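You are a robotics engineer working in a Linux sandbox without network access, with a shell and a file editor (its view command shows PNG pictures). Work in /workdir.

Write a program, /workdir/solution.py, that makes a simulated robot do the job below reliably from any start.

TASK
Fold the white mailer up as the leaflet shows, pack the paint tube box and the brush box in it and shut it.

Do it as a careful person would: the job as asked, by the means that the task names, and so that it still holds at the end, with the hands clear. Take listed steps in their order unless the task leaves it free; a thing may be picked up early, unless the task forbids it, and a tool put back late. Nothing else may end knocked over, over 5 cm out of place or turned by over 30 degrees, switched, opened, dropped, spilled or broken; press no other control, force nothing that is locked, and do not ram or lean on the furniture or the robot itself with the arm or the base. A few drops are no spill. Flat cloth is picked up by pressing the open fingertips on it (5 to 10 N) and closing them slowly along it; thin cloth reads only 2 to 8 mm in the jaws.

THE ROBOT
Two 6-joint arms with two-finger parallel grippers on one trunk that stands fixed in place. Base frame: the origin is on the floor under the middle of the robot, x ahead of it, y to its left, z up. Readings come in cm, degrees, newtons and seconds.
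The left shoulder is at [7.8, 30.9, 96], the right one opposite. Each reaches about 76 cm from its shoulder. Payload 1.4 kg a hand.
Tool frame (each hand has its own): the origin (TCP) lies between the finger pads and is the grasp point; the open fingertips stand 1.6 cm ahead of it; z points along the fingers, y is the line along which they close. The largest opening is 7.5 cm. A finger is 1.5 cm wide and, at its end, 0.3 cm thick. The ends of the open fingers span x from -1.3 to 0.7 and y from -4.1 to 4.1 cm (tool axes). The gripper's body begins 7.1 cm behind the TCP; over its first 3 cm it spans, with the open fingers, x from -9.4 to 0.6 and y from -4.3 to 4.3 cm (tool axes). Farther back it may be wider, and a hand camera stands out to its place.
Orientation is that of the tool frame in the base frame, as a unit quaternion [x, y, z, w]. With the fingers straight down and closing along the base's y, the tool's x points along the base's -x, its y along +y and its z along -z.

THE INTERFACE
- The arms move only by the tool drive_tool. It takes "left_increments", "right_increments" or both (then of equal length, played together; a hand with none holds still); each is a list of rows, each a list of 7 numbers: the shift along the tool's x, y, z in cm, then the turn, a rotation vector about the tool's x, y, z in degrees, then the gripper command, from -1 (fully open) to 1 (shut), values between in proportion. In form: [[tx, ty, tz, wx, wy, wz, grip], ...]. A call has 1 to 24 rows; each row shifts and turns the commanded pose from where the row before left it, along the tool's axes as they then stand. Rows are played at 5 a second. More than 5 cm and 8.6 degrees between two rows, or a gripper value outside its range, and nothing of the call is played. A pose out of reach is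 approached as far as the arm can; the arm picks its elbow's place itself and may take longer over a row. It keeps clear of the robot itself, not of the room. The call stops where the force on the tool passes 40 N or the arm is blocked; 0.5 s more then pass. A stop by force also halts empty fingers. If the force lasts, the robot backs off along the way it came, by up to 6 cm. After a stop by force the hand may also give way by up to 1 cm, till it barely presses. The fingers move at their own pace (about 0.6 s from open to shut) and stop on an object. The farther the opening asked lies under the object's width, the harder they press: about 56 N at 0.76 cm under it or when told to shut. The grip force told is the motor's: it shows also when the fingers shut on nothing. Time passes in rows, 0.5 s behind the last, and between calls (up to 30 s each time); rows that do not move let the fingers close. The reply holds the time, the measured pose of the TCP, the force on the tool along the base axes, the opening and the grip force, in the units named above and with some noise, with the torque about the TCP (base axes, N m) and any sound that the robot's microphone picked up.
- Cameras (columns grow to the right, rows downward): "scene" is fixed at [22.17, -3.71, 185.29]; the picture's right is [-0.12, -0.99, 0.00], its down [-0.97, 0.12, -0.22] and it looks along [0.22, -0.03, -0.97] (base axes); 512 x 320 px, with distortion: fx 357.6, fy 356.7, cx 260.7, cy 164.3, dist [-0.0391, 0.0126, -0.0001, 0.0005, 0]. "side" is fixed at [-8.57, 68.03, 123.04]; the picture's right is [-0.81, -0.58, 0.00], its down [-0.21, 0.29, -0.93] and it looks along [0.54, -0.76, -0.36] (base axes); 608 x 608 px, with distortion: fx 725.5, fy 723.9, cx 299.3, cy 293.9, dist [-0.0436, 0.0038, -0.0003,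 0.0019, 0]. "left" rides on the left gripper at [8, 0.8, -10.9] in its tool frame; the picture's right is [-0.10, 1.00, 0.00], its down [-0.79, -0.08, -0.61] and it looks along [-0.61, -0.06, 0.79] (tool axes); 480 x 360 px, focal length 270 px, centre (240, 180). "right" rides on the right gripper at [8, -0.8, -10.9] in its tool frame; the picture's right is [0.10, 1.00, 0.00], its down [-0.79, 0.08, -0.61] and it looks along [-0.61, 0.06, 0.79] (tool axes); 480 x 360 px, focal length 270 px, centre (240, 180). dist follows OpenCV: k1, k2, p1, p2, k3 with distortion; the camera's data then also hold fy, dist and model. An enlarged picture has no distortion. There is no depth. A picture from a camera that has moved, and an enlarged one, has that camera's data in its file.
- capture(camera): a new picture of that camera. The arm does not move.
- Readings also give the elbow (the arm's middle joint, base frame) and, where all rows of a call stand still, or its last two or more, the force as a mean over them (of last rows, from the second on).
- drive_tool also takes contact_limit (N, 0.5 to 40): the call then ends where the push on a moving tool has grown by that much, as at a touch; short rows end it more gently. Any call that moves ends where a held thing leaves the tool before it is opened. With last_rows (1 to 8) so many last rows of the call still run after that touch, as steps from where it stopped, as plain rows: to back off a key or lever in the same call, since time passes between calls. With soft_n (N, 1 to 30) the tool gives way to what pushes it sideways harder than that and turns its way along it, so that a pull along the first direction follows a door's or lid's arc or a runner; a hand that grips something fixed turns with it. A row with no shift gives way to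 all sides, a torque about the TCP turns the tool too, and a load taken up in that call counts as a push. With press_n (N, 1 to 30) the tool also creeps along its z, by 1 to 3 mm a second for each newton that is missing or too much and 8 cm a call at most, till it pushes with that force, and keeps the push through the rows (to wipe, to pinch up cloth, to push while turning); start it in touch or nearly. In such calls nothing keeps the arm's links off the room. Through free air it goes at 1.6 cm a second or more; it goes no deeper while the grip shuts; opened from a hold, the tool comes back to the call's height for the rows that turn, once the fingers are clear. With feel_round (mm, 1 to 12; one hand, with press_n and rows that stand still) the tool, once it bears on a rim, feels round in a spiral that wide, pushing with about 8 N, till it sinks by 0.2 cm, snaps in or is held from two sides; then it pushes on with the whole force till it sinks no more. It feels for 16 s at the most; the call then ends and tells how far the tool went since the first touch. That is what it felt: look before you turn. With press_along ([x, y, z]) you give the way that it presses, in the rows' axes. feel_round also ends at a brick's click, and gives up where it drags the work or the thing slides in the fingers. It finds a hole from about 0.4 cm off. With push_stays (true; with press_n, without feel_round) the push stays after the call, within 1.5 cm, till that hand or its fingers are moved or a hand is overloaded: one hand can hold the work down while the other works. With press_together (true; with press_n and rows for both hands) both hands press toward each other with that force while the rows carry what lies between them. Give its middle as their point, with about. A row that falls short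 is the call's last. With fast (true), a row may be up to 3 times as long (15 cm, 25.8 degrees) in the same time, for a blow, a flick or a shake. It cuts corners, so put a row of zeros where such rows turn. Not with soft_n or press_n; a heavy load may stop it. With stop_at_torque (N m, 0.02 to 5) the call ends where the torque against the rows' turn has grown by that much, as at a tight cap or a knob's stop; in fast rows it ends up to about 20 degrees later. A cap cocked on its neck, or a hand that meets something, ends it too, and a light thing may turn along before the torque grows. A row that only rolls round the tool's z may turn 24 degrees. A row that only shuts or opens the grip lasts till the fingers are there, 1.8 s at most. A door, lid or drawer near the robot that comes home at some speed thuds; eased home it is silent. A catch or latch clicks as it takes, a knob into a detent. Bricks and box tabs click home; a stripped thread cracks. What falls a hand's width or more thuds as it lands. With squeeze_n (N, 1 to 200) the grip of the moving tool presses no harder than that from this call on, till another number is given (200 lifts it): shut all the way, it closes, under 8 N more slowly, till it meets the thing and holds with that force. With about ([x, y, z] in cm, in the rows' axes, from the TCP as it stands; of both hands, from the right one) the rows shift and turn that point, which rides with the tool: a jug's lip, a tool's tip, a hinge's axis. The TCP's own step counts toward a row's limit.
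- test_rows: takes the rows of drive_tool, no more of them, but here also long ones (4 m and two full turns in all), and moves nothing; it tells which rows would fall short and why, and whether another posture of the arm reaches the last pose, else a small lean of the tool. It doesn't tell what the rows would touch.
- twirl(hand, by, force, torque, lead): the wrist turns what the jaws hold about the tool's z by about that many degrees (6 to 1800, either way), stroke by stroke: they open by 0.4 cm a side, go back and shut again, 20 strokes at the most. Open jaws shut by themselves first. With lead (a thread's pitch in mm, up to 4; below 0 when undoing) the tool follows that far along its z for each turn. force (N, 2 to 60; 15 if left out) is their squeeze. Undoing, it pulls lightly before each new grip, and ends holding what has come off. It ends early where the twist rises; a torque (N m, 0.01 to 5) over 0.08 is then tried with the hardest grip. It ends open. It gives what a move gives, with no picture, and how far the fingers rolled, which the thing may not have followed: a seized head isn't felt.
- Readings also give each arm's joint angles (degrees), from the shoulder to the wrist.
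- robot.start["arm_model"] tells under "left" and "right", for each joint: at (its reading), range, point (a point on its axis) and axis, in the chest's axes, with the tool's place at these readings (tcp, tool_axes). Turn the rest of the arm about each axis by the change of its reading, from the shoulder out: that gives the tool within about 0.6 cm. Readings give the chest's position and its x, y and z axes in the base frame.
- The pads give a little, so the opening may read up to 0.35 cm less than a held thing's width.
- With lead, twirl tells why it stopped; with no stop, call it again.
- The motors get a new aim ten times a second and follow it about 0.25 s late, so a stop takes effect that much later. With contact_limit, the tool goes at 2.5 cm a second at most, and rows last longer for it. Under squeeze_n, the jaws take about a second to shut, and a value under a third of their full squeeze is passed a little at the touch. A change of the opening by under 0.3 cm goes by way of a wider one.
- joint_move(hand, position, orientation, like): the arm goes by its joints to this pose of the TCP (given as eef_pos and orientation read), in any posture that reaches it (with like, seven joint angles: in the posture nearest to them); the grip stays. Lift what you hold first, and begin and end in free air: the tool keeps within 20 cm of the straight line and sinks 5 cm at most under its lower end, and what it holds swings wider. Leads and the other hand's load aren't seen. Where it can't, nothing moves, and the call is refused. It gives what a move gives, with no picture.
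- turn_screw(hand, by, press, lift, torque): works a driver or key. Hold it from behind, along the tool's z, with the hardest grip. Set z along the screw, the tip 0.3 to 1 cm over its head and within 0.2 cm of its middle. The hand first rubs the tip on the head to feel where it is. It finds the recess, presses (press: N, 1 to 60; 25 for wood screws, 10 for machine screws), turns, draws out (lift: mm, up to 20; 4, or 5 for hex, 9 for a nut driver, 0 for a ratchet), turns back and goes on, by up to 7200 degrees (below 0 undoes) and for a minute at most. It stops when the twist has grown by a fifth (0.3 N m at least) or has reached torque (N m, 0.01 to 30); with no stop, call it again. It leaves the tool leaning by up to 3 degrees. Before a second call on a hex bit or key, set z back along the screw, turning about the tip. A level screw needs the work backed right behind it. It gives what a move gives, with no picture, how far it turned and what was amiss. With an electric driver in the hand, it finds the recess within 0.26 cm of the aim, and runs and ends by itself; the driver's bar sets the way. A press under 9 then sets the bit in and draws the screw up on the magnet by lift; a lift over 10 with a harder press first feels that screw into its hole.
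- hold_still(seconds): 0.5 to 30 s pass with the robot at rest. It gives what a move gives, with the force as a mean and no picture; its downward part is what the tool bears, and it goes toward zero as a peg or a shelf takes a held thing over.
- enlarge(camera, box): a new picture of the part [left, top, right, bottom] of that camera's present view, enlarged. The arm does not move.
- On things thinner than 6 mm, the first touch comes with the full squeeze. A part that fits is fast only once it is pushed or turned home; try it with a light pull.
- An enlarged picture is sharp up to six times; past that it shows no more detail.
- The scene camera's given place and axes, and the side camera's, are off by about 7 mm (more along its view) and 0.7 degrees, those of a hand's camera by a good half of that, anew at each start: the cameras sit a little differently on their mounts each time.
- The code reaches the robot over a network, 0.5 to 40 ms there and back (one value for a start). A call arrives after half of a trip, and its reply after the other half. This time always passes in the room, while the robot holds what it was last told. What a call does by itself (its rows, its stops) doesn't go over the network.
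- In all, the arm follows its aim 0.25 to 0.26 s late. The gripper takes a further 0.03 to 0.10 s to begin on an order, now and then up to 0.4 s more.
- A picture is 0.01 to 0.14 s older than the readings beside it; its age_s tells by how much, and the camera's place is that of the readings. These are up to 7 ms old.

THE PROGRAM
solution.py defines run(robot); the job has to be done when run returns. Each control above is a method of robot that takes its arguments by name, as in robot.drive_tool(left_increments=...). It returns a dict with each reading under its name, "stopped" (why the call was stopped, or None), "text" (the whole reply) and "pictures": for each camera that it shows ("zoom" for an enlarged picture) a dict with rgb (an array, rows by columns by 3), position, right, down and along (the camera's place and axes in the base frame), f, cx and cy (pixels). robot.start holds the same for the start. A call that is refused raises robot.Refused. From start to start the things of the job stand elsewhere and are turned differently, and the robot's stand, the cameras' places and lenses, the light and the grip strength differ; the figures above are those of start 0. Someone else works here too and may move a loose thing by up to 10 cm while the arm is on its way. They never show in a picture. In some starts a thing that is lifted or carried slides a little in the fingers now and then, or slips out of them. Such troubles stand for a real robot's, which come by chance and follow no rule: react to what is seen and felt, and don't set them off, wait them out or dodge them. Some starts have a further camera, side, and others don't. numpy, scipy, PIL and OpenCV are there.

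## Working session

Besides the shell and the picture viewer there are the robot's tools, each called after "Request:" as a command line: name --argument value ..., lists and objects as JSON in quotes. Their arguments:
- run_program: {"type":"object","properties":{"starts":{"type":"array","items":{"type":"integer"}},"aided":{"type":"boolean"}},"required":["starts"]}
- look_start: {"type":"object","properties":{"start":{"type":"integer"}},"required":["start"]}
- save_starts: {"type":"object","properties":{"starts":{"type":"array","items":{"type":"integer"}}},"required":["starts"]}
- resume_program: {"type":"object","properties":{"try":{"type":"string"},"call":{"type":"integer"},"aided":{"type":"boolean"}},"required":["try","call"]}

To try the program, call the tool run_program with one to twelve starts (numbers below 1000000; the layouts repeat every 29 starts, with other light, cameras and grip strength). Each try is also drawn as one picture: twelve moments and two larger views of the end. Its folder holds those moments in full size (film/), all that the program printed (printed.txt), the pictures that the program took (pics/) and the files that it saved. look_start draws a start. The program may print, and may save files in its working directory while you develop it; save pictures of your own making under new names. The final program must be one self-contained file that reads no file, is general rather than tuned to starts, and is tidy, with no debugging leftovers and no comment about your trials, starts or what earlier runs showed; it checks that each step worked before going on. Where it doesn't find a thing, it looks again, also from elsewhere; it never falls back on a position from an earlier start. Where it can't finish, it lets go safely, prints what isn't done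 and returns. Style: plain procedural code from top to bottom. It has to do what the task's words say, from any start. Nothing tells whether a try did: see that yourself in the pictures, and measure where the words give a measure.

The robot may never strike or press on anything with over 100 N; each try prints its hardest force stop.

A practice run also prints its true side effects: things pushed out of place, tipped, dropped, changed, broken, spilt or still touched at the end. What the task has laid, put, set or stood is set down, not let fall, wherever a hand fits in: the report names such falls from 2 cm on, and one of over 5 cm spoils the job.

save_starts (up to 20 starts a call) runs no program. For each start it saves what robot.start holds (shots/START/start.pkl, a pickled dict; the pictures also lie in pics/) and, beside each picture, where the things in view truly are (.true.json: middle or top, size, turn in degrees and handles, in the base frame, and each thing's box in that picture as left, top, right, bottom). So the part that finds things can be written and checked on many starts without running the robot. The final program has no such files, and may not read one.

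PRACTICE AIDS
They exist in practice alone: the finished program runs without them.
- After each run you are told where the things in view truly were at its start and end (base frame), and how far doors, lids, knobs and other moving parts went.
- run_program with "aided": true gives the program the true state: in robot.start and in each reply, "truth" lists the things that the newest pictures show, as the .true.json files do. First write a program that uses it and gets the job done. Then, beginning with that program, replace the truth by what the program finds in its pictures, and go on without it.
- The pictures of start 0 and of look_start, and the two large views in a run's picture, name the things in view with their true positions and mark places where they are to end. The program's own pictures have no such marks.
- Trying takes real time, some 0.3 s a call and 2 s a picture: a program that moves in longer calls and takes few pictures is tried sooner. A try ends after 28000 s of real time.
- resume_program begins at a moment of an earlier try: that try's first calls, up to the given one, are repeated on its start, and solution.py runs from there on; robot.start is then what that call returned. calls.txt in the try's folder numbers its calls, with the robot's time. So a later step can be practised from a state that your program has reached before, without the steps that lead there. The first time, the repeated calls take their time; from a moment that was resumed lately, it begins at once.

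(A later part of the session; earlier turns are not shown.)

Request:
run_program --starts '[60,32,30,33,40,35,37,38,39,43,44,47]' --aided true

```text
start 60: the program ran to its end; ended at 153 s after 110 calls; force stops 0; side effects: none; picture: runs/069_start60/film.png
truly, at the start (base frame, cm): white mailer middle [48.6, 7.9, 74.1], turned -111.0 degrees; paint tube box middle [59.6, -8.8, 76.0], turned -159.0 degrees; white mailer inside top [48.9, 7.8, 74.3], turned -111.0 degrees; brush box middle [48.8, 35.7, 75.5], turned -42.0 degrees; white mailer right inner wall middle [42.8, -7.3, 74.1], turned to -0.0 degrees (shut 90.0, open 0.0); white mailer left front ear middle [45.8, 19.5, 74.1], turned to -0.0 degrees (shut 90.0, open 0.0); white mailer right wall top middle [43.8, -4.8, 74.1], turned to -0.0 degrees (shut 90.0, open 0.0)
truly, at the end (base frame, cm): white mailer middle [43.1, -1.6, 74.2], turned -88.0 degrees; paint tube box middle [54.4, -35.7, 76.0], turned -179.0 degrees; white mailer inside top [43.5, -1.6, 74.3], turned -88.0 degrees; brush box middle [55.5, 41.2, 75.5], turned 1.0 degrees; white mailer left outer wall middle [42.7, 9.2, 74.2], turned to 0.8 degrees (shut 90.0, open 0.0); white mailer left wall top middle [42.6, 11.9, 74.2], turned to 0.0 degrees (shut 90.0, open 0.0); white mailer left inner wall middle [42.5, 14.6, 74.3], turned to 0.0 degrees (shut 90.0, open 0.0); white mailer left front ear middle [36.0, 8.0, 74.2], turned to 1.2 degrees (shut 90.0, open 0.0); white mailer right lid wing middle [56.7, -10.1, 76.3], turned to 1.1 degrees (shut 90.0, open 0.0); white mailer left back ear middle [49.3, 8.4, 74.7], turned to -0.1 degrees (shut 90.0, open 0.0); white mailer right back ear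 middle [50.0, -11.2, 74.7], turned to 0.1 degrees (shut 90.0, open 0.0); white mailer right inner wall middle [43.7, -17.9, 74.7], turned to 9.2 degrees (shut 90.0, open 0.0); white mailer front wall middle [36.3, -1.9, 74.2], turned to 0.3 degrees (shut 90.0, open 0.0); white mailer right wall top middle [43.6, -15.2, 74.2], turned to 2.9 degrees (shut 90.0, open 0.0); white mailer right outer wall middle [43.5, -12.4, 74.2], turned to 0.1 degrees (shut 90.0, open 0.0); white mailer left lid wing middle [56.1, 7.7, 76.3], turned to 0.4 degrees (shut 90.0, open 0.0)
truly, parts that move: white mailer right inner wall turns from 90 (shut) to 0 (open) degrees: -0 at the start, -0 to 23.4 on the way, 9.2 at the end; white mailer left front ear turns from 90 (shut) to 0 (open) degrees: -0 at the start, -0 to 1.3 on the way, 1.2 at the end; white mailer right wall top turns from 90 (shut) to 0 (open) degrees: -0 at the start, -0 to 15.3 on the way, 2.9 at the end; white mailer front wall turns from 90 (shut) to 0 (open) degrees: 0 at the start, 0 to 0.3 on the way, 0.3 at the end; white mailer right front ear turns from 90 (shut) to 0 (open) degrees: -0 at the start, -0 to 0.1 on the way, 0.1 at the end; white mailer left outer wall turns from 90 (shut) to 0 (open) degrees: -0 at the start, -0 to 0.9 on the way, 0.8 at the end; white mailer left wall top turns from 90 (shut) to 0 (open) degrees: -0 at the start, -0 to -0 on the way, 0 at the end; white mailer left inner wall turns from 90 (shut) to 0 (open) degrees: 0 at the start, 0 to 0 on the way, 0 at the end
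Stopped: the lid cannot be raised. Not done: raise the lid, fold the back wall, raise the front wall, fold the front wall, fold the first two ears, roll the first side wall, change hands, fold the other two ears, roll the other side wall, pack the two boxes, fold the wings, fold the tuck flap, shut the lid

start 32: the program ran to its end; ended at 528 s after 330 calls; force stops 0; side effects: none; picture: runs/069_start32/film.png
truly, at the start (base frame, cm): white mailer middle [46.5, 9.5, 74.1], turned -102.0 degrees; paint tube box middle [61.1, -14.5, 76.0], turned -175.0 degrees; white mailer inside top [46.9, 9.4, 74.3], turned -102.0 degrees; brush box middle [62.3, 25.2, 75.5], turned -14.0 degrees; white mailer front wall middle [39.8, 10.9, 74.1], turned to 0.0 degrees (shut 90.0, open 0.0); white mailer left front ear middle [42.0, 20.5, 74.1], turned to -0.0 degrees (shut 90.0, open 0.0); white mailer right front ear middle [37.9, 1.2, 74.1], turned to -0.0 degrees (shut 90.0, open 0.0); white mailer left outer wall middle [48.7, 20.0, 74.1], turned to -0.0 degrees (shut 90.0, open 0.0); white mailer left wall top middle [49.3, 22.8, 74.1], turned to -0.0 degrees (shut 90.0, open 0.0); white mailer left inner wall middle [49.9, 25.4, 74.1], turned to -0.0 degrees (shut 90.0, open 0.0); white mailer right outer wall middle [44.3, -1.1, 74.1], turned to -0.0 degrees (shut 90.0, open 0.0); white mailer right wall top middle [43.7, -3.8, 74.1], turned to -0.0 degrees (shut 90.0, open 0.0); white mailer back wall middle [53.2, 8.0, 74.1], turned to -0.0 degrees (shut 90.0, open 0.0); white mailer left back ear middle [55.1, 17.7, 74.1], turned to 0.0 degrees (shut 90.0, open 0.0); white mailer right inner wall middle [43.1, -6.5, 74.1], turned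 to 0.0 degrees (shut 90.0, open 0.0); white mailer right back ear middle [51.0, -1.6, 74.1], turned to 0.0 degrees (shut 90.0, open 0.0)
truly, at the end (base frame, cm): white mailer middle [40.8, 6.3, 74.1], turned -90.0 degrees; paint tube box middle [39.3, 6.5, 76.3], turned -92.0 degrees; white mailer inside top [41.2, 6.3, 74.3], turned -90.0 degrees; brush box middle [42.6, 6.3, 75.8], turned -92.0 degrees; white mailer left wall top middle [40.9, 14.3, 79.1], turned to 81.7 degrees (shut 90.0, open 0.0); white mailer right wall top middle [40.8, -1.7, 79.1], turned to 82.5 degrees (shut 90.0, open 0.0); white mailer left outer wall middle [40.9, 14.7, 76.6], turned to 89.5 degrees (shut 90.0, open 0.0); white mailer right outer wall middle [40.8, -2.0, 76.6], turned to 89.5 degrees (shut 90.0, open 0.0); white mailer left inner wall middle [40.9, 13.9, 76.8], turned to 97.3 degrees (shut 90.0, open 0.0); white mailer left back ear middle [43.4, 14.3, 76.4], turned to 89.3 degrees (shut 90.0, open 0.0); white mailer right front ear middle [38.2, -1.7, 76.5], turned to 89.3 degrees (shut 90.0, open 0.0); white mailer right inner wall middle [40.8, -1.3, 76.8], turned to 96.6 degrees (shut 90.0, open 0.0); white mailer left lid wing middle [41.0, 13.4, 77.1], turned to 95.0 degrees (shut 90.0, open 0.0); white mailer right lid wing middle [40.9, -0.8, 77.1], turned to 93.8 degrees (shut 90.0, open 0.0); white mailer left front ear middle [38.3, 14.3, 76.5], turned to 89.4 degrees (shut 90.0, open 0.0); white mailer right back ear middle [43.3, -1.7, 76.4], turned to 89.3 degrees (shut 90.0, open 0.0)
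truly, parts that move: white mailer front wall turns from 90 (shut) to 0 (open) degrees: 0 at the start, 0 to 146.1 on the way, 89 at the end; white mailer left front ear turns from 90 (shut) to 0 (open) degrees: -0 at the start, -21.9 to 172 on the way, 89.4 at the end; white mailer right front ear turns from 90 (shut) to 0 (open) degrees: -0 at the start, -8.7 to 172.1 on the way, 89.3 at the end; white mailer left outer wall turns from 90 (shut) to 0 (open) degrees: -0 at the start, -0 to 90.9 on the way, 89.5 at the end; white mailer left wall top turns from 90 (shut) to 0 (open) degrees: -0 at the start, -0 to 93.4 on the way, 81.7 at the end; white mailer left inner wall turns from 90 (shut) to 0 (open) degrees: -0 at the start, -0 to 114 on the way, 97.3 at the end; white mailer right outer wall turns from 90 (shut) to 0 (open) degrees: -0 at the start, -0 to 90.1 on the way, 89.5 at the end; white mailer right wall top turns from 90 (shut) to 0 (open) degrees: -0 at the start, -0 to 91.7 on the way, 82.5 at the end
The mailer is folded, packed and shut.

start 30: the program ran to its end; ended at 539 s after 333 calls; force stops 0; side effects: none; picture: runs/069_start30/film.png
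truly, at the start (base frame, cm): white mailer middle [46.3, 4.8, 74.1], turned -89.0 degrees; paint tube box middle [60.0, -15.5, 76.0], turned -118.0 degrees; white mailer inside top [46.7, 4.8, 74.3], turned -89.0 degrees; brush box middle [59.7, 21.8, 75.5], turned -52.0 degrees; white mailer left inner wall middle [46.1, 21.1, 74.1], turned to -0.0 degrees (shut 90.0, open 0.0); white mailer left wall top middle [46.2, 18.4, 74.1], turned to -0.0 degrees (shut 90.0, open 0.0)
truly, at the end (base frame, cm): white mailer middle [40.6, 5.9, 74.1], turned -91.0 degrees; paint tube box middle [39.1, 6.0, 76.3], turned -92.0 degrees; white mailer inside top [41.0, 5.9, 74.3], turned -91.0 degrees; brush box middle [42.6, 6.0, 75.8], turned -92.0 degrees; white mailer left wall top middle [40.8, 14.0, 79.1], turned to 80.6 degrees (shut 90.0, open 0.0); white mailer right wall top middle [40.5, -2.1, 79.1], turned to 83.7 degrees (shut 90.0, open 0.0); white mailer left outer wall middle [40.8, 14.3, 76.6], turned to 89.5 degrees (shut 90.0, open 0.0); white mailer right outer wall middle [40.5, -2.4, 76.6], turned to 89.4 degrees (shut 90.0, open 0.0); white mailer left inner wall middle [40.8, 13.6, 76.8], turned to 98.4 degrees (shut 90.0, open 0.0); white mailer right inner wall middle [40.5, -1.7, 76.8], turned to 95.4 degrees (shut 90.0, open 0.0); white mailer left back ear middle [43.3, 13.9, 76.4], turned to 89.3 degrees (shut 90.0, open 0.0); white mailer left lid wing middle [40.9, 13.0, 77.1], turned to 93.6 degrees (shut 90.0, open 0.0); white mailer right lid wing middle [40.6, -1.2, 77.1], turned to 93.2 degrees (shut 90.0, open 0.0); white mailer left front ear middle [38.2, 14.0, 76.5], turned to 89.4 degrees (shut 90.0, open 0.0); white mailer right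 back ear middle [43.0, -2.1, 76.4], turned to 89.3 degrees (shut 90.0, open 0.0); white mailer lid middle [40.7, 5.9, 78.8], turned to 91.7 degrees (shut 90.0, open 0.0)
truly, parts that move: white mailer left inner wall turns from 90 (shut) to 0 (open) degrees: -0 at the start, -0 to 110.1 on the way, 98.4 at the end; white mailer left wall top turns from 90 (shut) to 0 (open) degrees: -0 at the start, -0.8 to 94.6 on the way, 80.6 at the end; white mailer left front ear turns from 90 (shut) to 0 (open) degrees: -0 at the start, -0.9 to 172 on the way, 89.4 at the end; white mailer left outer wall turns from 90 (shut) to 0 (open) degrees: -0 at the start, -1.9 to 90.7 on the way, 89.5 at the end; white mailer right front ear turns from 90 (shut) to 0 (open) degrees: -0 at the start, -12.7 to 172 on the way, 89.3 at the end; white mailer front wall turns from 90 (shut) to 0 (open) degrees: 0 at the start, 0 to 142.6 on the way, 89.1 at the end; white mailer right inner wall turns from 90 (shut) to 0 (open) degrees: 0 at the start, 0 to 114.9 on the way, 95.4 at the end; white mailer right wall top turns from 90 (shut) to 0 (open) degrees: -0 at the start, -0 to 95.7 on the way, 83.7 at the end
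The mailer is folded, packed and shut.

start 33: the program ran to its end; ended at 558 s after 361 calls; force stops 0; side effects: none; picture: runs/069_start33/film.png
truly, at the start (base frame, cm): white mailer middle [32.0, 8.4, 74.1], turned -80.0 degrees; paint tube box middle [50.8, -8.7, 76.0], turned -134.0 degrees; white mailer inside top [32.4, 8.5, 74.3], turned -80.0 degrees; brush box middle [40.5, 28.4, 75.5], turned -17.0 degrees; white mailer left inner wall middle [29.1, 24.5, 74.1], turned to -0.0 degrees (shut 90.0, open 0.0); white mailer left wall top middle [29.6, 21.8, 74.1], turned to -0.0 degrees (shut 90.0, open 0.0); white mailer left outer wall middle [30.1, 19.1, 74.1], turned to -0.0 degrees (shut 90.0, open 0.0); white mailer left back ear middle [36.8, 19.3, 74.1], turned to 0.0 degrees (shut 90.0, open 0.0); white mailer left front ear middle [23.7, 17.0, 74.1], turned to -0.0 degrees (shut 90.0, open 0.0); white mailer left lid wing middle [43.8, 19.6, 74.1], turned to 0.0 degrees (shut 90.0, open 0.0); white mailer back wall middle [38.7, 9.6, 74.1], turned to -0.0 degrees (shut 90.0, open 0.0); white mailer front wall middle [25.2, 7.3, 74.1], turned to 0.0 degrees (shut 90.0, open 0.0); white mailer lid middle [45.3, 10.8, 74.1], turned to -0.0 degrees (shut 90.0, open 0.0); white mailer tuck flap middle [51.5, 11.9, 74.1], turned to -0.0 degrees (shut 90.0, open 0.0); white mailer right back ear middle [40.3, -0.1, 74.1], turned to 0.0 degrees (shut 90.0, open 0.0); white mailer right outer wall middle [33.8, -2.2, 74.1], turned to -0.0 degrees (shut 90.0, open 0.0)
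truly, at the end (base frame, cm): white mailer middle [40.3, 5.9, 74.1], turned -94.0 degrees; paint tube box middle [38.5, 6.1, 76.3], turned -94.0 degrees; white mailer inside top [40.7, 5.8, 74.3], turned -94.0 degrees; brush box middle [41.9, 5.7, 75.8], turned -96.0 degrees; white mailer right wall top middle [39.7, -2.1, 79.1], turned to 80.9 degrees (shut 90.0, open 0.0); white mailer left wall top middle [40.9, 13.9, 79.1], turned to 82.5 degrees (shut 90.0, open 0.0); white mailer right outer wall middle [39.7, -2.5, 76.6], turned to 89.5 degrees (shut 90.0, open 0.0); white mailer left outer wall middle [40.9, 14.2, 76.6], turned to 89.5 degrees (shut 90.0, open 0.0); white mailer right inner wall middle [39.7, -1.8, 76.8], turned to 98.1 degrees (shut 90.0, open 0.0); white mailer right front ear middle [37.1, -1.9, 76.5], turned to 89.3 degrees (shut 90.0, open 0.0); white mailer right lid wing middle [39.9, -1.2, 77.1], turned to 93.9 degrees (shut 90.0, open 0.0); white mailer left inner wall middle [40.8, 13.5, 76.8], turned to 96.6 degrees (shut 90.0, open 0.0); white mailer left back ear middle [43.4, 13.6, 76.4], turned to 89.9 degrees (shut 90.0, open 0.0); white mailer left lid wing middle [40.9, 12.9, 77.1], turned to 93.8 degrees (shut 90.0, open 0.0); white mailer right back ear middle [42.2, -2.3, 76.4], turned to 89.3 degrees (shut 90.0, open 0.0); white mailer left front ear middle [38.3, 14.0, 76.5], turned to 89.5 degrees (shut 90.0, open 0.0)
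truly, parts that move: white mailer left inner wall turns from 90 (shut) to 0 (open) degrees: -0 at the start, -0 to 114.5 on the way, 96.6 at the end; white mailer left wall top turns from 90 (shut) to 0 (open) degrees: -0 at the start, -0 to 94.3 on the way, 82.5 at the end; white mailer left outer wall turns from 90 (shut) to 0 (open) degrees: -0 at the start, -0 to 90.5 on the way, 89.5 at the end; white mailer left back ear turns from 90 (shut) to 0 (open) degrees: 0 at the start, -1.1 to 172 on the way, 89.9 at the end; white mailer left front ear turns from 90 (shut) to 0 (open) degrees: -0 at the start, -19.4 to 172.1 on the way, 89.5 at the end; white mailer left lid wing turns from 90 (shut) to 0 (open) degrees: 0 at the start, 0 to 172 on the way, 93.8 at the end; white mailer back wall turns from 90 (shut) to 0 (open) degrees: -0 at the start, -0.3 to 141 on the way, 91 at the end; white mailer front wall turns from 90 (shut) to 0 (open) degrees: 0 at the start, 0 to 145.2 on the way, 89.3 at the end
277 FLAP MISSED fold_wings:20
The mailer is folded, packed and shut.

start 40: the program ran to its end; ended at 519 s after 330 calls; force stops 0; side effects: none; picture: runs/069_start40/film.png
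truly, at the start (base frame, cm): white mailer middle [40.1, 12.0, 74.1], turned -112.0 degrees; paint tube box middle [55.3, -7.1, 76.0], turned -143.0 degrees; white mailer inside top [40.5, 11.9, 74.3], turned -112.0 degrees; brush box middle [61.0, 30.0, 75.5], turned -63.0 degrees; white mailer left front ear middle [37.5, 23.6, 74.1], turned to -0.0 degrees (shut 90.0, open 0.0); white mailer front wall middle [33.8, 14.6, 74.1], turned to 0.0 degrees (shut 90.0, open 0.0); white mailer left outer wall middle [44.1, 22.0, 74.1], turned to -0.0 degrees (shut 90.0, open 0.0); white mailer left wall top middle [45.1, 24.6, 74.1], turned to -0.0 degrees (shut 90.0, open 0.0); white mailer left inner wall middle [46.2, 27.1, 74.1], turned to -0.0 degrees (shut 90.0, open 0.0); white mailer right front ear middle [30.2, 5.4, 74.1], turned to -0.0 degrees (shut 90.0, open 0.0); white mailer left back ear middle [50.0, 18.7, 74.1], turned to 0.0 degrees (shut 90.0, open 0.0); white mailer back wall middle [46.5, 9.5, 74.1], turned to -0.0 degrees (shut 90.0, open 0.0); white mailer right outer wall middle [36.1, 2.0, 74.1], turned to -0.0 degrees (shut 90.0, open 0.0); white mailer right wall top middle [35.0, -0.6, 74.1], turned to -0.0 degrees (shut 90.0, open 0.0); white mailer left lid wing middle [56.0, 15.2, 74.1], turned to 0.0 degrees (shut 90.0, open 0.0); white mailer right back ear middle [42.6, 0.4, 74.1], turned to 0.0 degrees (shut 90.0, open 0.0)
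truly, at the end (base frame, cm): white mailer middle [40.0, 5.9, 74.1], turned -98.0 degrees; paint tube box middle [38.5, 6.1, 76.3], turned -98.0 degrees; white mailer inside top [40.4, 5.8, 74.3], turned -98.0 degrees; brush box middle [42.2, 5.9, 75.8], turned -99.0 degrees; white mailer right wall top middle [39.0, -2.1, 79.1], turned to 84.0 degrees (shut 90.0, open 0.0); white mailer left wall top middle [41.1, 13.8, 79.1], turned to 83.5 degrees (shut 90.0, open 0.0); white mailer right outer wall middle [38.9, -2.4, 76.6], turned to 89.4 degrees (shut 90.0, open 0.0); white mailer left outer wall middle [41.1, 14.2, 76.6], turned to 89.4 degrees (shut 90.0, open 0.0); white mailer right inner wall middle [39.0, -1.7, 76.7], turned to 95.1 degrees (shut 90.0, open 0.0); white mailer right front ear middle [36.4, -1.7, 76.5], turned to 89.3 degrees (shut 90.0, open 0.0); white mailer left inner wall middle [41.0, 13.5, 76.8], turned to 95.6 degrees (shut 90.0, open 0.0); white mailer right lid wing middle [39.2, -1.2, 77.1], turned to 93.7 degrees (shut 90.0, open 0.0); white mailer left lid wing middle [41.1, 12.9, 77.1], turned to 92.4 degrees (shut 90.0, open 0.0); white mailer left back ear middle [43.5, 13.5, 76.4], turned to 89.3 degrees (shut 90.0, open 0.0); white mailer right back ear middle [41.4, -2.4, 76.4], turned to 89.3 degrees (shut 90.0, open 0.0); white mailer left front ear middle [38.5, 14.2, 76.5], turned to 89.3 degrees (shut 90.0, open 0.0)
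truly, parts that move: white mailer left front ear turns from 90 (shut) to 0 (open) degrees: -0 at the start, -0.9 to 172 on the way, 89.3 at the end; white mailer front wall turns from 90 (shut) to 0 (open) degrees: 0 at the start, 0 to 142 on the way, 89.2 at the end; white mailer left outer wall turns from 90 (shut) to 0 (open) degrees: -0 at the start, -2.6 to 90.6 on the way, 89.4 at the end; white mailer left wall top turns from 90 (shut) to 0 (open) degrees: -0 at the start, -1.6 to 96.9 on the way, 83.5 at the end; white mailer left inner wall turns from 90 (shut) to 0 (open) degrees: -0 at the start, -0 to 108.8 on the way, 95.6 at the end; white mailer right front ear turns from 90 (shut) to 0 (open) degrees: -0 at the start, -11.4 to 172 on the way, 89.3 at the end; white mailer left back ear turns from 90 (shut) to 0 (open) degrees: 0 at the start, -10.3 to 172 on the way, 89.3 at the end; white mailer back wall turns from 90 (shut) to 0 (open) degrees: -0 at the start, -0 to 141.2 on the way, 91.3 at the end
The mailer is folded, packed and shut.

start 35: the program ran to its end; ended at 536 s after 340 calls; force stops 0; side effects: none; picture: runs/069_start35/film.png
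truly, at the start (base frame, cm): white mailer middle [45.8, -4.6, 74.1], turned -67.0 degrees; paint tube box middle [63.4, -13.4, 76.0], turned -169.0 degrees; white mailer inside top [46.1, -4.4, 74.3], turned -67.0 degrees; brush box middle [42.8, 20.2, 75.5], turned -27.0 degrees; white mailer front wall middle [39.5, -7.3, 74.1], turned to 0.0 degrees (shut 90.0, open 0.0); white mailer right front ear middle [43.5, -16.3, 74.1], turned to -0.0 degrees (shut 90.0, open 0.0); white mailer left front ear middle [35.7, 1.8, 74.1], turned to -0.0 degrees (shut 90.0, open 0.0); white mailer right outer wall middle [50.0, -14.5, 74.1], turned to -0.0 degrees (shut 90.0, open 0.0); white mailer right wall top middle [51.1, -17.0, 74.1], turned to -0.0 degrees (shut 90.0, open 0.0); white mailer right inner wall middle [52.2, -19.5, 74.1], turned to 0.0 degrees (shut 90.0, open 0.0); white mailer left outer wall middle [41.5, 5.4, 74.1], turned to -0.0 degrees (shut 90.0, open 0.0); white mailer left wall top middle [40.4, 7.9, 74.1], turned to -0.0 degrees (shut 90.0, open 0.0); white mailer back wall middle [52.1, -1.8, 74.1], turned to -0.0 degrees (shut 90.0, open 0.0); white mailer right back ear middle [55.8, -11.0, 74.1], turned to 0.0 degrees (shut 90.0, open 0.0); white mailer left inner wall middle [39.3, 10.4, 74.1], turned to -0.0 degrees (shut 90.0, open 0.0); white mailer left back ear middle [48.0, 7.1, 74.1], turned to 0.0 degrees (shut 90.0, open 0.0)
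truly, at the end (base frame, cm): white mailer middle [41.5, 5.9, 74.1], turned -90.0 degrees; paint tube box middle [40.3, 6.0, 76.3], turned -90.0 degrees; white mailer inside top [41.9, 5.9, 74.3], turned -90.0 degrees; brush box middle [43.6, 6.2, 75.8], turned -91.0 degrees; white mailer right wall top middle [41.5, -2.1, 79.1], turned to 82.6 degrees (shut 90.0, open 0.0); white mailer left wall top middle [41.5, 14.0, 79.1], turned to 80.8 degrees (shut 90.0, open 0.0); white mailer right outer wall middle [41.5, -2.4, 76.6], turned to 89.5 degrees (shut 90.0, open 0.0); white mailer left outer wall middle [41.5, 14.3, 76.6], turned to 89.5 degrees (shut 90.0, open 0.0); white mailer right inner wall middle [41.5, -1.7, 76.8], turned to 96.5 degrees (shut 90.0, open 0.0); white mailer right front ear middle [39.0, -2.1, 76.4], turned to 89.3 degrees (shut 90.0, open 0.0); white mailer left inner wall middle [41.5, 13.6, 76.8], turned to 98.3 degrees (shut 90.0, open 0.0); white mailer left back ear middle [44.0, 13.9, 76.4], turned to 89.3 degrees (shut 90.0, open 0.0); white mailer right lid wing middle [41.7, -1.2, 77.1], turned to 93.7 degrees (shut 90.0, open 0.0); white mailer left lid wing middle [41.7, 13.0, 77.1], turned to 93.5 degrees (shut 90.0, open 0.0); white mailer left front ear middle [39.0, 13.9, 76.4], turned to 89.3 degrees (shut 90.0, open 0.0); white mailer right back ear middle [44.0, -2.1, 76.4], turned to 89.3 degrees (shut 90.0, open 0.0)
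truly, parts that move: white mailer front wall turns from 90 (shut) to 0 (open) degrees: 0 at the start, 0 to 145.4 on the way, 89.8 at the end; white mailer right front ear turns from 90 (shut) to 0 (open) degrees: -0 at the start, -20.1 to 172 on the way, 89.3 at the end; white mailer left front ear turns from 90 (shut) to 0 (open) degrees: -0 at the start, -7.7 to 172.1 on the way, 89.3 at the end; white mailer right outer wall turns from 90 (shut) to 0 (open) degrees: -0 at the start, -0.2 to 90.4 on the way, 89.5 at the end; white mailer right wall top turns from 90 (shut) to 0 (open) degrees: -0 at the start, -0 to 96.1 on the way, 82.6 at the end; white mailer right inner wall turns from 90 (shut) to 0 (open) degrees: 0 at the start, 0 to 112.9 on the way, 96.5 at the end; white mailer left outer wall turns from 90 (shut) to 0 (open) degrees: -0 at the start, -1.5 to 90.6 on the way, 89.5 at the end; white mailer left wall top turns from 90 (shut) to 0 (open) degrees: -0 at the start, -0 to 91 on the way, 80.8 at the end
The mailer is folded, packed and shut.

start 37: the program ran to its end; ended at 521 s after 337 calls; force stops 0; side effects: none; picture: runs/069_start37/film.png
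truly, at the start (base frame, cm): white mailer middle [31.9, -2.1, 74.1], turned -110.0 degrees; paint tube box middle [48.9, -19.6, 76.0], turned -148.0 degrees; white mailer inside top [32.2, -2.2, 74.3], turned -110.0 degrees; brush box middle [49.1, 18.2, 75.5], turned -14.0 degrees; measuring jug middle [62.0, 65.0, 98.2], turned 100.0 degrees; white mailer right inner wall middle [26.4, -17.4, 74.1], turned to 0.0 degrees (shut 90.0, open 0.0); top sink unit drawer middle [54.7, 78.1, 78.7], slid to 0.0 (shut 0.0, open 47.5); white mailer right wall top middle [27.3, -14.9, 74.1], turned to -0.0 degrees (shut 90.0, open 0.0); white mailer right back ear middle [34.9, -13.6, 74.1], turned to 0.0 degrees (shut 90.0, open 0.0); white mailer right outer wall middle [28.3, -12.3, 74.1], turned to -0.0 degrees (shut 90.0, open 0.0); white mailer right lid wing middle [41.7, -15.0, 74.1], turned to 0.0 degrees (shut 90.0, open 0.0); white mailer left inner wall middle [37.3, 13.3, 74.1], turned to -0.0 degrees (shut 90.0, open 0.0); white mailer right front ear middle [22.3, -9.1, 74.1], turned to -0.0 degrees (shut 90.0, open 0.0)
truly, at the end (base frame, cm): white mailer middle [41.7, 6.3, 74.1], turned -92.0 degrees; paint tube box middle [40.3, 6.4, 76.3], turned -94.0 degrees; white mailer inside top [42.1, 6.3, 74.3], turned -92.0 degrees; brush box middle [43.1, 6.0, 75.8], turned -92.0 degrees; white mailer left wall top middle [41.9, 14.3, 79.0], turned to 93.1 degrees (shut 90.0, open 0.0); white mailer right wall top middle [41.4, -1.7, 79.1], turned to 82.6 degrees (shut 90.0, open 0.0); white mailer left outer wall middle [42.0, 14.6, 76.6], turned to 89.4 degrees (shut 90.0, open 0.0); white mailer right outer wall middle [41.4, -2.1, 76.6], turned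 to 89.5 degrees (shut 90.0, open 0.0); white mailer left back ear middle [44.5, 14.2, 76.4], turned to 89.3 degrees (shut 90.0, open 0.0); white mailer right front ear middle [38.9, -1.6, 76.4], turned to 89.3 degrees (shut 90.0, open 0.0); white mailer right inner wall middle [41.5, -1.3, 76.8], turned to 96.5 degrees (shut 90.0, open 0.0); white mailer left inner wall middle [41.9, 13.9, 76.6], turned to 86.1 degrees (shut 90.0, open 0.0); white mailer left lid wing middle [42.1, 13.4, 77.1], turned to 94.6 degrees (shut 90.0, open 0.0); white mailer right lid wing middle [41.7, -0.8, 77.1], turned to 92.7 degrees (shut 90.0, open 0.0); white mailer left front ear middle [39.4, 14.4, 76.4], turned to 89.4 degrees (shut 90.0, open 0.0); white mailer right back ear middle [44.0, -1.8, 76.4], turned to 89.3 degrees (shut 90.0, open 0.0)
truly, parts that move: white mailer right inner wall turns from 90 (shut) to 0 (open) degrees: 0 at the start, 0 to 113.1 on the way, 96.5 at the end; top sink unit drawer slides from 0 (shut) to 475 (open) mm: 0 at the start, 0 to 0 on the way, 0 at the end; white mailer right wall top turns from 90 (shut) to 0 (open) degrees: -0 at the start, -0 to 97.8 on the way, 82.6 at the end; white mailer right back ear turns from 90 (shut) to 0 (open) degrees: 0 at the start, -1.1 to 172 on the way, 89.3 at the end; white mailer right outer wall turns from 90 (shut) to 0 (open) degrees: -0 at the start, -0 to 90.6 on the way, 89.5 at the end; white mailer right lid wing turns from 90 (shut) to 0 (open) degrees: 0 at the start, -3.1 to 172 on the way, 92.7 at the end; white mailer left inner wall turns from 90 (shut) to 0 (open) degrees: -0 at the start, -0 to 110.8 on the way, 86.1 at the end; white mailer right front ear turns from 90 (shut) to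 0 (open) degrees: -0 at the start, -22.1 to 172 on the way, 89.3 at the end
The mailer is folded, packed and shut.

start 38: the program ran to its end; ended at 530 s after 334 calls; force stops 0; side effects: none; picture: runs/069_start38/film.png
truly, at the start (base frame, cm): white mailer middle [42.7, 1.8, 74.1], turned -82.0 degrees; paint tube box middle [52.6, -16.9, 76.0], turned -124.0 degrees; white mailer inside top [43.1, 1.9, 74.3], turned -82.0 degrees; brush box middle [59.4, 22.3, 75.5], turned -30.0 degrees; white mailer left inner wall middle [40.4, 18.0, 74.1], turned to -0.0 degrees (shut 90.0, open 0.0); white mailer left wall top middle [40.8, 15.3, 74.1], turned to -0.0 degrees (shut 90.0, open 0.0); white mailer right inner wall middle [45.0, -14.3, 74.1], turned to 0.0 degrees (shut 90.0, open 0.0)
truly, at the end (base frame, cm): white mailer middle [40.1, 5.3, 74.1], turned -95.0 degrees; paint tube box middle [38.5, 5.6, 76.3], turned -94.0 degrees; white mailer inside top [40.5, 5.3, 74.3], turned -95.0 degrees; brush box middle [41.9, 5.1, 75.8], turned -97.0 degrees; white mailer right wall top middle [39.4, -2.7, 79.1], turned to 81.1 degrees (shut 90.0, open 0.0); white mailer left wall top middle [40.7, 13.3, 79.1], turned to 80.8 degrees (shut 90.0, open 0.0); white mailer right outer wall middle [39.4, -3.0, 76.6], turned to 89.5 degrees (shut 90.0, open 0.0); white mailer right inner wall middle [39.4, -2.3, 76.8], turned to 97.9 degrees (shut 90.0, open 0.0); white mailer left outer wall middle [40.8, 13.7, 76.6], turned to 89.5 degrees (shut 90.0, open 0.0); white mailer right front ear middle [36.9, -2.4, 76.5], turned to 89.3 degrees (shut 90.0, open 0.0); white mailer right lid wing middle [39.6, -1.8, 77.1], turned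 to 93.4 degrees (shut 90.0, open 0.0); white mailer left inner wall middle [40.7, 12.9, 76.8], turned to 98.2 degrees (shut 90.0, open 0.0); white mailer right back ear middle [41.9, -2.9, 76.4], turned to 89.3 degrees (shut 90.0, open 0.0); white mailer left back ear middle [43.2, 13.1, 76.4], turned to 89.3 degrees (shut 90.0, open 0.0); white mailer left lid wing middle [40.8, 12.4, 77.1], turned to 92.7 degrees (shut 90.0, open 0.0); white mailer left front ear middle [38.2, 13.5, 76.5], turned to 89.3 degrees (shut 90.0, open 0.0)
truly, parts that move: white mailer left inner wall turns from 90 (shut) to 0 (open) degrees: -0 at the start, -0 to 111.2 on the way, 98.2 at the end; white mailer left wall top turns from 90 (shut) to 0 (open) degrees: -0 at the start, -0 to 96.9 on the way, 80.8 at the end; white mailer right inner wall turns from 90 (shut) to 0 (open) degrees: 0 at the start, 0 to 112.3 on the way, 97.9 at the end; white mailer left front ear turns from 90 (shut) to 0 (open) degrees: -0 at the start, -0.8 to 172 on the way, 89.3 at the end; white mailer right front ear turns from 90 (shut) to 0 (open) degrees: -0 at the start, -12.8 to 172 on the way, 89.3 at the end; white mailer left outer wall turns from 90 (shut) to 0 (open) degrees: -0 at the start, -2.3 to 90.6 on the way, 89.5 at the end; white mailer right wall top turns from 90 (shut) to 0 (open) degrees: -0 at the start, -0 to 95 on the way, 81.1 at the end; white mailer right outer wall turns from 90 (shut) to 0 (open) degrees: -0 at the start, -0 to 90.4 on the way, 89.5 at the end
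The mailer is folded, packed and shut.

start 39: the program ran to its end; ended at 532 s after 339 calls; force stops 0; side effects: none; picture: runs/069_start39/film.png
truly, at the start (base frame, cm): white mailer middle [37.7, -2.8, 74.1], turned -89.0 degrees; paint tube box middle [50.1, -22.7, 76.0], turned -153.0 degrees; white mailer inside top [38.1, -2.8, 74.3], turned -89.0 degrees; brush box middle [56.2, 17.6, 75.5], turned -46.0 degrees; white mailer right inner wall middle [37.9, -19.1, 74.1], turned to 0.0 degrees (shut 90.0, open 0.0); white mailer right wall top middle [37.8, -16.4, 74.1], turned to -0.0 degrees (shut 90.0, open 0.0); white mailer right front ear middle [31.1, -12.7, 74.1], turned to -0.0 degrees (shut 90.0, open 0.0); white mailer right outer wall middle [37.8, -13.6, 74.1], turned to -0.0 degrees (shut 90.0, open 0.0); white mailer left inner wall middle [37.6, 13.5, 74.1], turned to -0.0 degrees (shut 90.0, open 0.0); measuring jug middle [67.0, 65.0, 98.2], turned 100.0 degrees
truly, at the end (base frame, cm): white mailer middle [41.1, 6.2, 74.1], turned -88.0 degrees; paint tube box middle [39.3, 5.8, 76.3], turned -89.0 degrees; white mailer inside top [41.5, 6.2, 74.3], turned -88.0 degrees; brush box middle [42.6, 6.1, 75.8], turned -91.0 degrees; white mailer right wall top middle [41.3, -1.9, 79.1], turned to 79.5 degrees (shut 90.0, open 0.0); white mailer left wall top middle [40.8, 14.2, 79.1], turned to 86.3 degrees (shut 90.0, open 0.0); white mailer left outer wall middle [40.8, 14.5, 76.6], turned to 89.4 degrees (shut 90.0, open 0.0); white mailer right outer wall middle [41.3, -2.2, 76.6], turned to 89.5 degrees (shut 90.0, open 0.0); white mailer left back ear middle [43.3, 14.2, 76.4], turned to 89.3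 degrees (shut 90.0, open 0.0); white mailer right front ear middle [38.8, -1.9, 76.4], turned to 89.3 degrees (shut 90.0, open 0.0); white mailer right inner wall middle [41.3, -1.5, 76.8], turned to 99.5 degrees (shut 90.0, open 0.0); white mailer left inner wall middle [40.8, 13.8, 76.7], turned to 92.8 degrees (shut 90.0, open 0.0); white mailer left lid wing middle [41.0, 13.3, 77.1], turned to 93.3 degrees (shut 90.0, open 0.0); white mailer right lid wing middle [41.5, -1.0, 77.1], turned to 92.9 degrees (shut 90.0, open 0.0); white mailer left front ear middle [38.3, 14.1, 76.4], turned to 89.3 degrees (shut 90.0, open 0.0); white mailer right back ear middle [43.8, -1.8, 76.4], turned to 89.3 degrees (shut 90.0, open 0.0)
truly, parts that move: white mailer right inner wall turns from 90 (shut) to 0 (open) degrees: 0 at the start, 0 to 111.6 on the way, 99.5 at the end; white mailer right wall top turns from 90 (shut) to 0 (open) degrees: -0 at the start, -1.2 to 98.1 on the way, 79.5 at the end; white mailer right front ear turns from 90 (shut) to 0 (open) degrees: -0 at the start, -0.9 to 172 on the way, 89.3 at the end; white mailer right outer wall turns from 90 (shut) to 0 (open) degrees: -0 at the start, -3 to 90.5 on the way, 89.5 at the end; white mailer left inner wall turns from 90 (shut) to 0 (open) degrees: -0 at the start, -0 to 114 on the way, 92.8 at the end; white mailer left wall top turns from 90 (shut) to 0 (open) degrees: -0 at the start, -0 to 95.2 on the way, 86.3 at the end; white mailer left front ear turns from 90 (shut) to 0 (open) degrees: -0 at the start, -12.9 to 172 on the way, 89.3 at the end; white mailer left outer wall turns from 90 (shut) to 0 (open) degrees: -0 at the start, -0 to 90.6 on the way, 89.4 at the end
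The mailer is folded, packed and shut.

start 43: the program ran to its end; ended at 567 s after 348 calls; force stops 0; side effects: none; picture: runs/069_start43/film.png
truly, at the start (base frame, cm): white mailer middle [29.6, 8.1, 74.1], turned -100.0 degrees; paint tube box middle [43.0, -16.4, 76.0], turned 178.0 degrees; white mailer inside top [30.0, 8.0, 74.3], turned -100.0 degrees; brush box middle [43.7, 27.4, 75.5], turned -17.0 degrees; white mailer left inner wall middle [32.4, 24.2, 74.1], turned to -0.0 degrees (shut 90.0, open 0.0); white mailer left wall top middle [32.0, 21.5, 74.1], turned to -0.0 degrees (shut 90.0, open 0.0); white mailer left outer wall middle [31.5, 18.7, 74.1], turned to -0.0 degrees (shut 90.0, open 0.0); white mailer left front ear middle [24.7, 18.9, 74.1], turned to -0.0 degrees (shut 90.0, open 0.0); white mailer left back ear middle [37.9, 16.7, 74.1], turned to 0.0 degrees (shut 90.0, open 0.0); white mailer left lid wing middle [44.5, 14.6, 74.1], turned to 0.0 degrees (shut 90.0, open 0.0); white mailer front wall middle [22.9, 9.3, 74.1], turned to 0.0 degrees (shut 90.0, open 0.0); white mailer back wall middle [36.4, 6.9, 74.1], turned to -0.0 degrees (shut 90.0, open 0.0); white mailer lid middle [43.0, 5.8, 74.1], turned to -0.0 degrees (shut 90.0, open 0.0); white mailer right front ear middle [21.4, -0.5, 74.1], turned to -0.0 degrees (shut 90.0, open 0.0); white mailer tuck flap middle [49.2, 4.7, 74.1], turned to -0.0 degrees (shut 90.0, open 0.0); white mailer right outer wall middle [27.8, -2.5, 74.1], turned to -0.0 degrees (shut 90.0, open 0.0)
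truly, at the end (base frame, cm): white mailer middle [39.4, 5.9, 74.1], turned -91.0 degrees; paint tube box middle [37.8, 5.7, 76.3], turned -92.0 degrees; white mailer inside top [39.8, 5.9, 74.3], turned -91.0 degrees; brush box middle [41.3, 5.9, 75.8], turned -93.0 degrees; white mailer right wall top middle [39.3, -2.1, 79.1], turned to 87.9 degrees (shut 90.0, open 0.0); white mailer left wall top middle [39.6, 13.9, 79.1], turned to 79.9 degrees (shut 90.0, open 0.0); white mailer right outer wall middle [39.3, -2.5, 76.6], turned to 89.4 degrees (shut 90.0, open 0.0); white mailer left outer wall middle [39.6, 14.2, 76.6], turned to 89.5 degrees (shut 90.0, open 0.0); white mailer right front ear middle [36.7, -2.1, 76.5], turned to 89.3 degrees (shut 90.0, open 0.0); white mailer right inner wall middle [39.3, -1.7, 76.7], turned to 91.2 degrees (shut 90.0, open 0.0); white mailer right lid wing middle [39.5, -1.2, 77.1], turned to 92.9 degrees (shut 90.0, open 0.0); white mailer left inner wall middle [39.6, 13.5, 76.8], turned to 99.1 degrees (shut 90.0, open 0.0); white mailer left back ear middle [42.0, 13.9, 76.4], turned to 89.3 degrees (shut 90.0, open 0.0); white mailer left lid wing middle [39.6, 13.0, 77.1], turned to 93.5 degrees (shut 90.0, open 0.0); white mailer right back ear middle [41.8, -2.2, 76.4], turned to 89.3 degrees (shut 90.0, open 0.0); white mailer left front ear middle [37.0, 13.9, 76.5], turned to 89.4 degrees (shut 90.0, open 0.0)
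truly, parts that move: white mailer left inner wall turns from 90 (shut) to 0 (open) degrees: -0 at the start, -0 to 109.3 on the way, 99.1 at the end; white mailer left wall top turns from 90 (shut) to 0 (open) degrees: -0 at the start, -0 to 92.1 on the way, 79.9 at the end; white mailer left outer wall turns from 90 (shut) to 0 (open) degrees: -0 at the start, -2.1 to 91.2 on the way, 89.5 at the end; white mailer left front ear turns from 90 (shut) to 0 (open) degrees: -0 at the start, -0.8 to 172 on the way, 89.4 at the end; white mailer left back ear turns from 90 (shut) to 0 (open) degrees: 0 at the start, -10.8 to 172 on the way, 89.3 at the end; white mailer left lid wing turns from 90 (shut) to 0 (open) degrees: 0 at the start, 0 to 172 on the way, 93.5 at the end; white mailer front wall turns from 90 (shut) to 0 (open) degrees: 0 at the start, 0 to 142.2 on the way, 88.6 at the end; white mailer back wall turns from 90 (shut) to 0 (open) degrees: -0 at the start, -0 to 141.4 on the way, 91.5 at the end
The mailer is folded, packed and shut.

start 44: the program ran to its end; ended at 513 s after 331 calls; force stops 0; side effects: none; picture: runs/069_start44/film.png
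truly, at the start (base frame, cm): white mailer middle [49.0, 3.8, 74.1], turned -89.0 degrees; paint tube box middle [65.3, -13.3, 76.0], turned -121.0 degrees; white mailer inside top [49.4, 3.8, 74.3], turned -89.0 degrees; brush box middle [56.9, 25.9, 75.5], turned -45.0 degrees; sponge middle [60.0, 86.0, 92.6]; white mailer left inner wall middle [48.8, 20.1, 74.1], turned to -0.0 degrees (shut 90.0, open 0.0); white mailer right inner wall middle [49.2, -12.5, 74.1], turned to 0.0 degrees (shut 90.0, open 0.0)
truly, at the end (base frame, cm): white mailer middle [41.0, 6.0, 74.1], turned -96.0 degrees; paint tube box middle [39.4, 6.0, 76.3], turned -96.0 degrees; white mailer inside top [41.4, 5.9, 74.3], turned -96.0 degrees; brush box middle [43.0, 5.6, 75.8], turned -96.0 degrees; white mailer right wall top middle [40.1, -2.0, 79.1], turned to 83.2 degrees (shut 90.0, open 0.0); white mailer left wall top middle [41.8, 14.0, 79.1], turned to 80.0 degrees (shut 90.0, open 0.0); white mailer right outer wall middle [40.1, -2.3, 76.6], turned to 89.4 degrees (shut 90.0, open 0.0); white mailer left outer wall middle [41.9, 14.3, 76.6], turned to 89.5 degrees (shut 90.0, open 0.0); white mailer right inner wall middle [40.1, -1.6, 76.8], turned to 95.9 degrees (shut 90.0, open 0.0); white mailer right lid wing middle [40.3, -1.1, 77.1], turned to 92.8 degrees (shut 90.0, open 0.0); white mailer left inner wall middle [41.8, 13.6, 76.8], turned to 99.0 degrees (shut 90.0, open 0.0); white mailer right back ear middle [42.6, -2.3, 76.4], turned to 89.3 degrees (shut 90.0, open 0.0); white mailer left back ear middle [44.3, 13.7, 76.4], turned to 89.3 degrees (shut 90.0, open 0.0); white mailer left lid wing middle [41.8, 13.0, 77.1], turned to 92.9 degrees (shut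 90.0, open 0.0); white mailer left front ear middle [39.3, 14.2, 76.5], turned to 89.3 degrees (shut 90.0, open 0.0); white mailer lid middle [41.0, 6.0, 78.8], turned to 91.9 degrees (shut 90.0, open 0.0)
truly, parts that move: white mailer left inner wall turns from 90 (shut) to 0 (open) degrees: -0 at the start, -0 to 110 on the way, 99 at the end; white mailer right inner wall turns from 90 (shut) to 0 (open) degrees: 0 at the start, 0 to 114 on the way, 95.9 at the end; white mailer left front ear turns from 90 (shut) to 0 (open) degrees: -0 at the start, -6.7 to 172 on the way, 89.3 at the end; white mailer left wall top turns from 90 (shut) to 0 (open) degrees: -0 at the start, -0 to 95.3 on the way, 80 at the end; white mailer right front ear turns from 90 (shut) to 0 (open) degrees: -0 at the start, -18.8 to 172 on the way, 89.3 at the end; white mailer left outer wall turns from 90 (shut) to 0 (open) degrees: -0 at the start, -1.8 to 90.7 on the way, 89.5 at the end; white mailer front wall turns from 90 (shut) to 0 (open) degrees: 0 at the start, 0 to 145 on the way, 89.3 at the end; white mailer right wall top turns from 90 (shut) to 0 (open) degrees: -0 at the start, -0 to 93.1 on the way, 83.2 at the end
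The mailer is folded, packed and shut.

start 47: the program ran to its end; ended at 562 s after 358 calls; force stops 0; side effects: none; picture: runs/069_start47/film.png
truly, at the start (base frame, cm): white mailer middle [33.4, 14.0, 74.1], turned -117.0 degrees; paint tube box middle [56.4, -4.9, 76.0], turned -140.0 degrees; white mailer inside top [33.8, 13.8, 74.3], turned -117.0 degrees; brush box middle [54.0, 27.9, 75.5], turned -34.0 degrees; white mailer left front ear middle [32.0, 25.8, 74.1], turned to -0.0 degrees (shut 90.0, open 0.0); white mailer front wall middle [27.4, 17.1, 74.1], turned to 0.0 degrees (shut 90.0, open 0.0); white mailer left outer wall middle [38.4, 23.6, 74.1], turned to -0.0 degrees (shut 90.0, open 0.0); white mailer left wall top middle [39.7, 26.1, 74.1], turned to -0.0 degrees (shut 90.0, open 0.0); white mailer left inner wall middle [40.9, 28.5, 74.1], turned to -0.0 degrees (shut 90.0, open 0.0); white mailer left back ear middle [43.9, 19.7, 74.1], turned to 0.0 degrees (shut 90.0, open 0.0); white mailer back wall middle [39.5, 10.8, 74.1], turned to -0.0 degrees (shut 90.0, open 0.0); white mailer right front ear middle [23.0, 8.3, 74.1], turned to -0.0 degrees (shut 90.0, open 0.0); white mailer right outer wall middle [28.5, 4.4, 74.1], turned to -0.0 degrees (shut 90.0, open 0.0); white mailer left lid wing middle [49.6, 15.7, 74.1], turned to 0.0 degrees (shut 90.0, open 0.0); white mailer right wall top middle [27.2, 1.9, 74.1], turned to -0.0 degrees (shut 90.0, open 0.0); white mailer lid middle [45.5, 7.8, 74.1], turned to -0.0 degrees (shut 90.0, open 0.0)
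truly, at the end (base frame, cm): white mailer middle [40.3, 5.4, 74.1], turned -96.0 degrees; paint tube box middle [38.5, 5.7, 76.3], turned -98.0 degrees; white mailer inside top [40.6, 5.4, 74.3], turned -96.0 degrees; brush box middle [42.3, 5.5, 75.8], turned -98.0 degrees; white mailer right wall top middle [39.4, -2.5, 79.1], turned to 84.7 degrees (shut 90.0, open 0.0); white mailer left wall top middle [41.1, 13.4, 79.1], turned to 79.8 degrees (shut 90.0, open 0.0); white mailer right outer wall middle [39.4, -2.9, 76.6], turned to 89.4 degrees (shut 90.0, open 0.0); white mailer left outer wall middle [41.1, 13.7, 76.6], turned to 89.5 degrees (shut 90.0, open 0.0); white mailer right inner wall middle [39.5, -2.2, 76.7], turned to 94.4 degrees (shut 90.0, open 0.0); white mailer right front ear middle [36.8, -2.3, 76.5], turned to 89.3 degrees (shut 90.0, open 0.0); white mailer right lid wing middle [39.6, -1.6, 77.1], turned to 93.2 degrees (shut 90.0, open 0.0); white mailer left inner wall middle [41.1, 13.0, 76.8], turned to 99.3 degrees (shut 90.0, open 0.0); white mailer left back ear middle [43.6, 13.1, 76.4], turned to 89.3 degrees (shut 90.0, open 0.0); white mailer right back ear middle [41.9, -2.8, 76.4], turned to 89.3 degrees (shut 90.0, open 0.0); white mailer left lid wing middle [41.1, 12.5, 77.1], turned to 91.5 degrees (shut 90.0, open 0.0); white mailer left front ear middle [38.5, 13.7, 76.5], turned to 89.4 degrees (shut 90.0, open 0.0)
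truly, parts that move: white mailer left front ear turns from 90 (shut) to 0 (open) degrees: -0 at the start, -1 to 172 on the way, 89.4 at the end; white mailer front wall turns from 90 (shut) to 0 (open) degrees: 0 at the start, 0 to 141.3 on the way, 89 at the end; white mailer left outer wall turns from 90 (shut) to 0 (open) degrees: -0 at the start, -4.1 to 90.6 on the way, 89.5 at the end; white mailer left wall top turns from 90 (shut) to 0 (open) degrees: -0 at the start, -0 to 94 on the way, 79.8 at the end; white mailer left inner wall turns from 90 (shut) to 0 (open) degrees: -0 at the start, -0.4 to 111.5 on the way, 99.3 at the end; white mailer left back ear turns from 90 (shut) to 0 (open) degrees: 0 at the start, -13 to 172 on the way, 89.3 at the end; white mailer back wall turns from 90 (shut) to 0 (open) degrees: -0 at the start, -0 to 142.4 on the way, 91.4 at the end; white mailer right front ear turns from 90 (shut) to 0 (open) degrees: -0 at the start, -10 to 172 on the way, 89.3 at the end
193 FLAP MISSED fold_ear:6
The mailer is folded, packed and shut.
```

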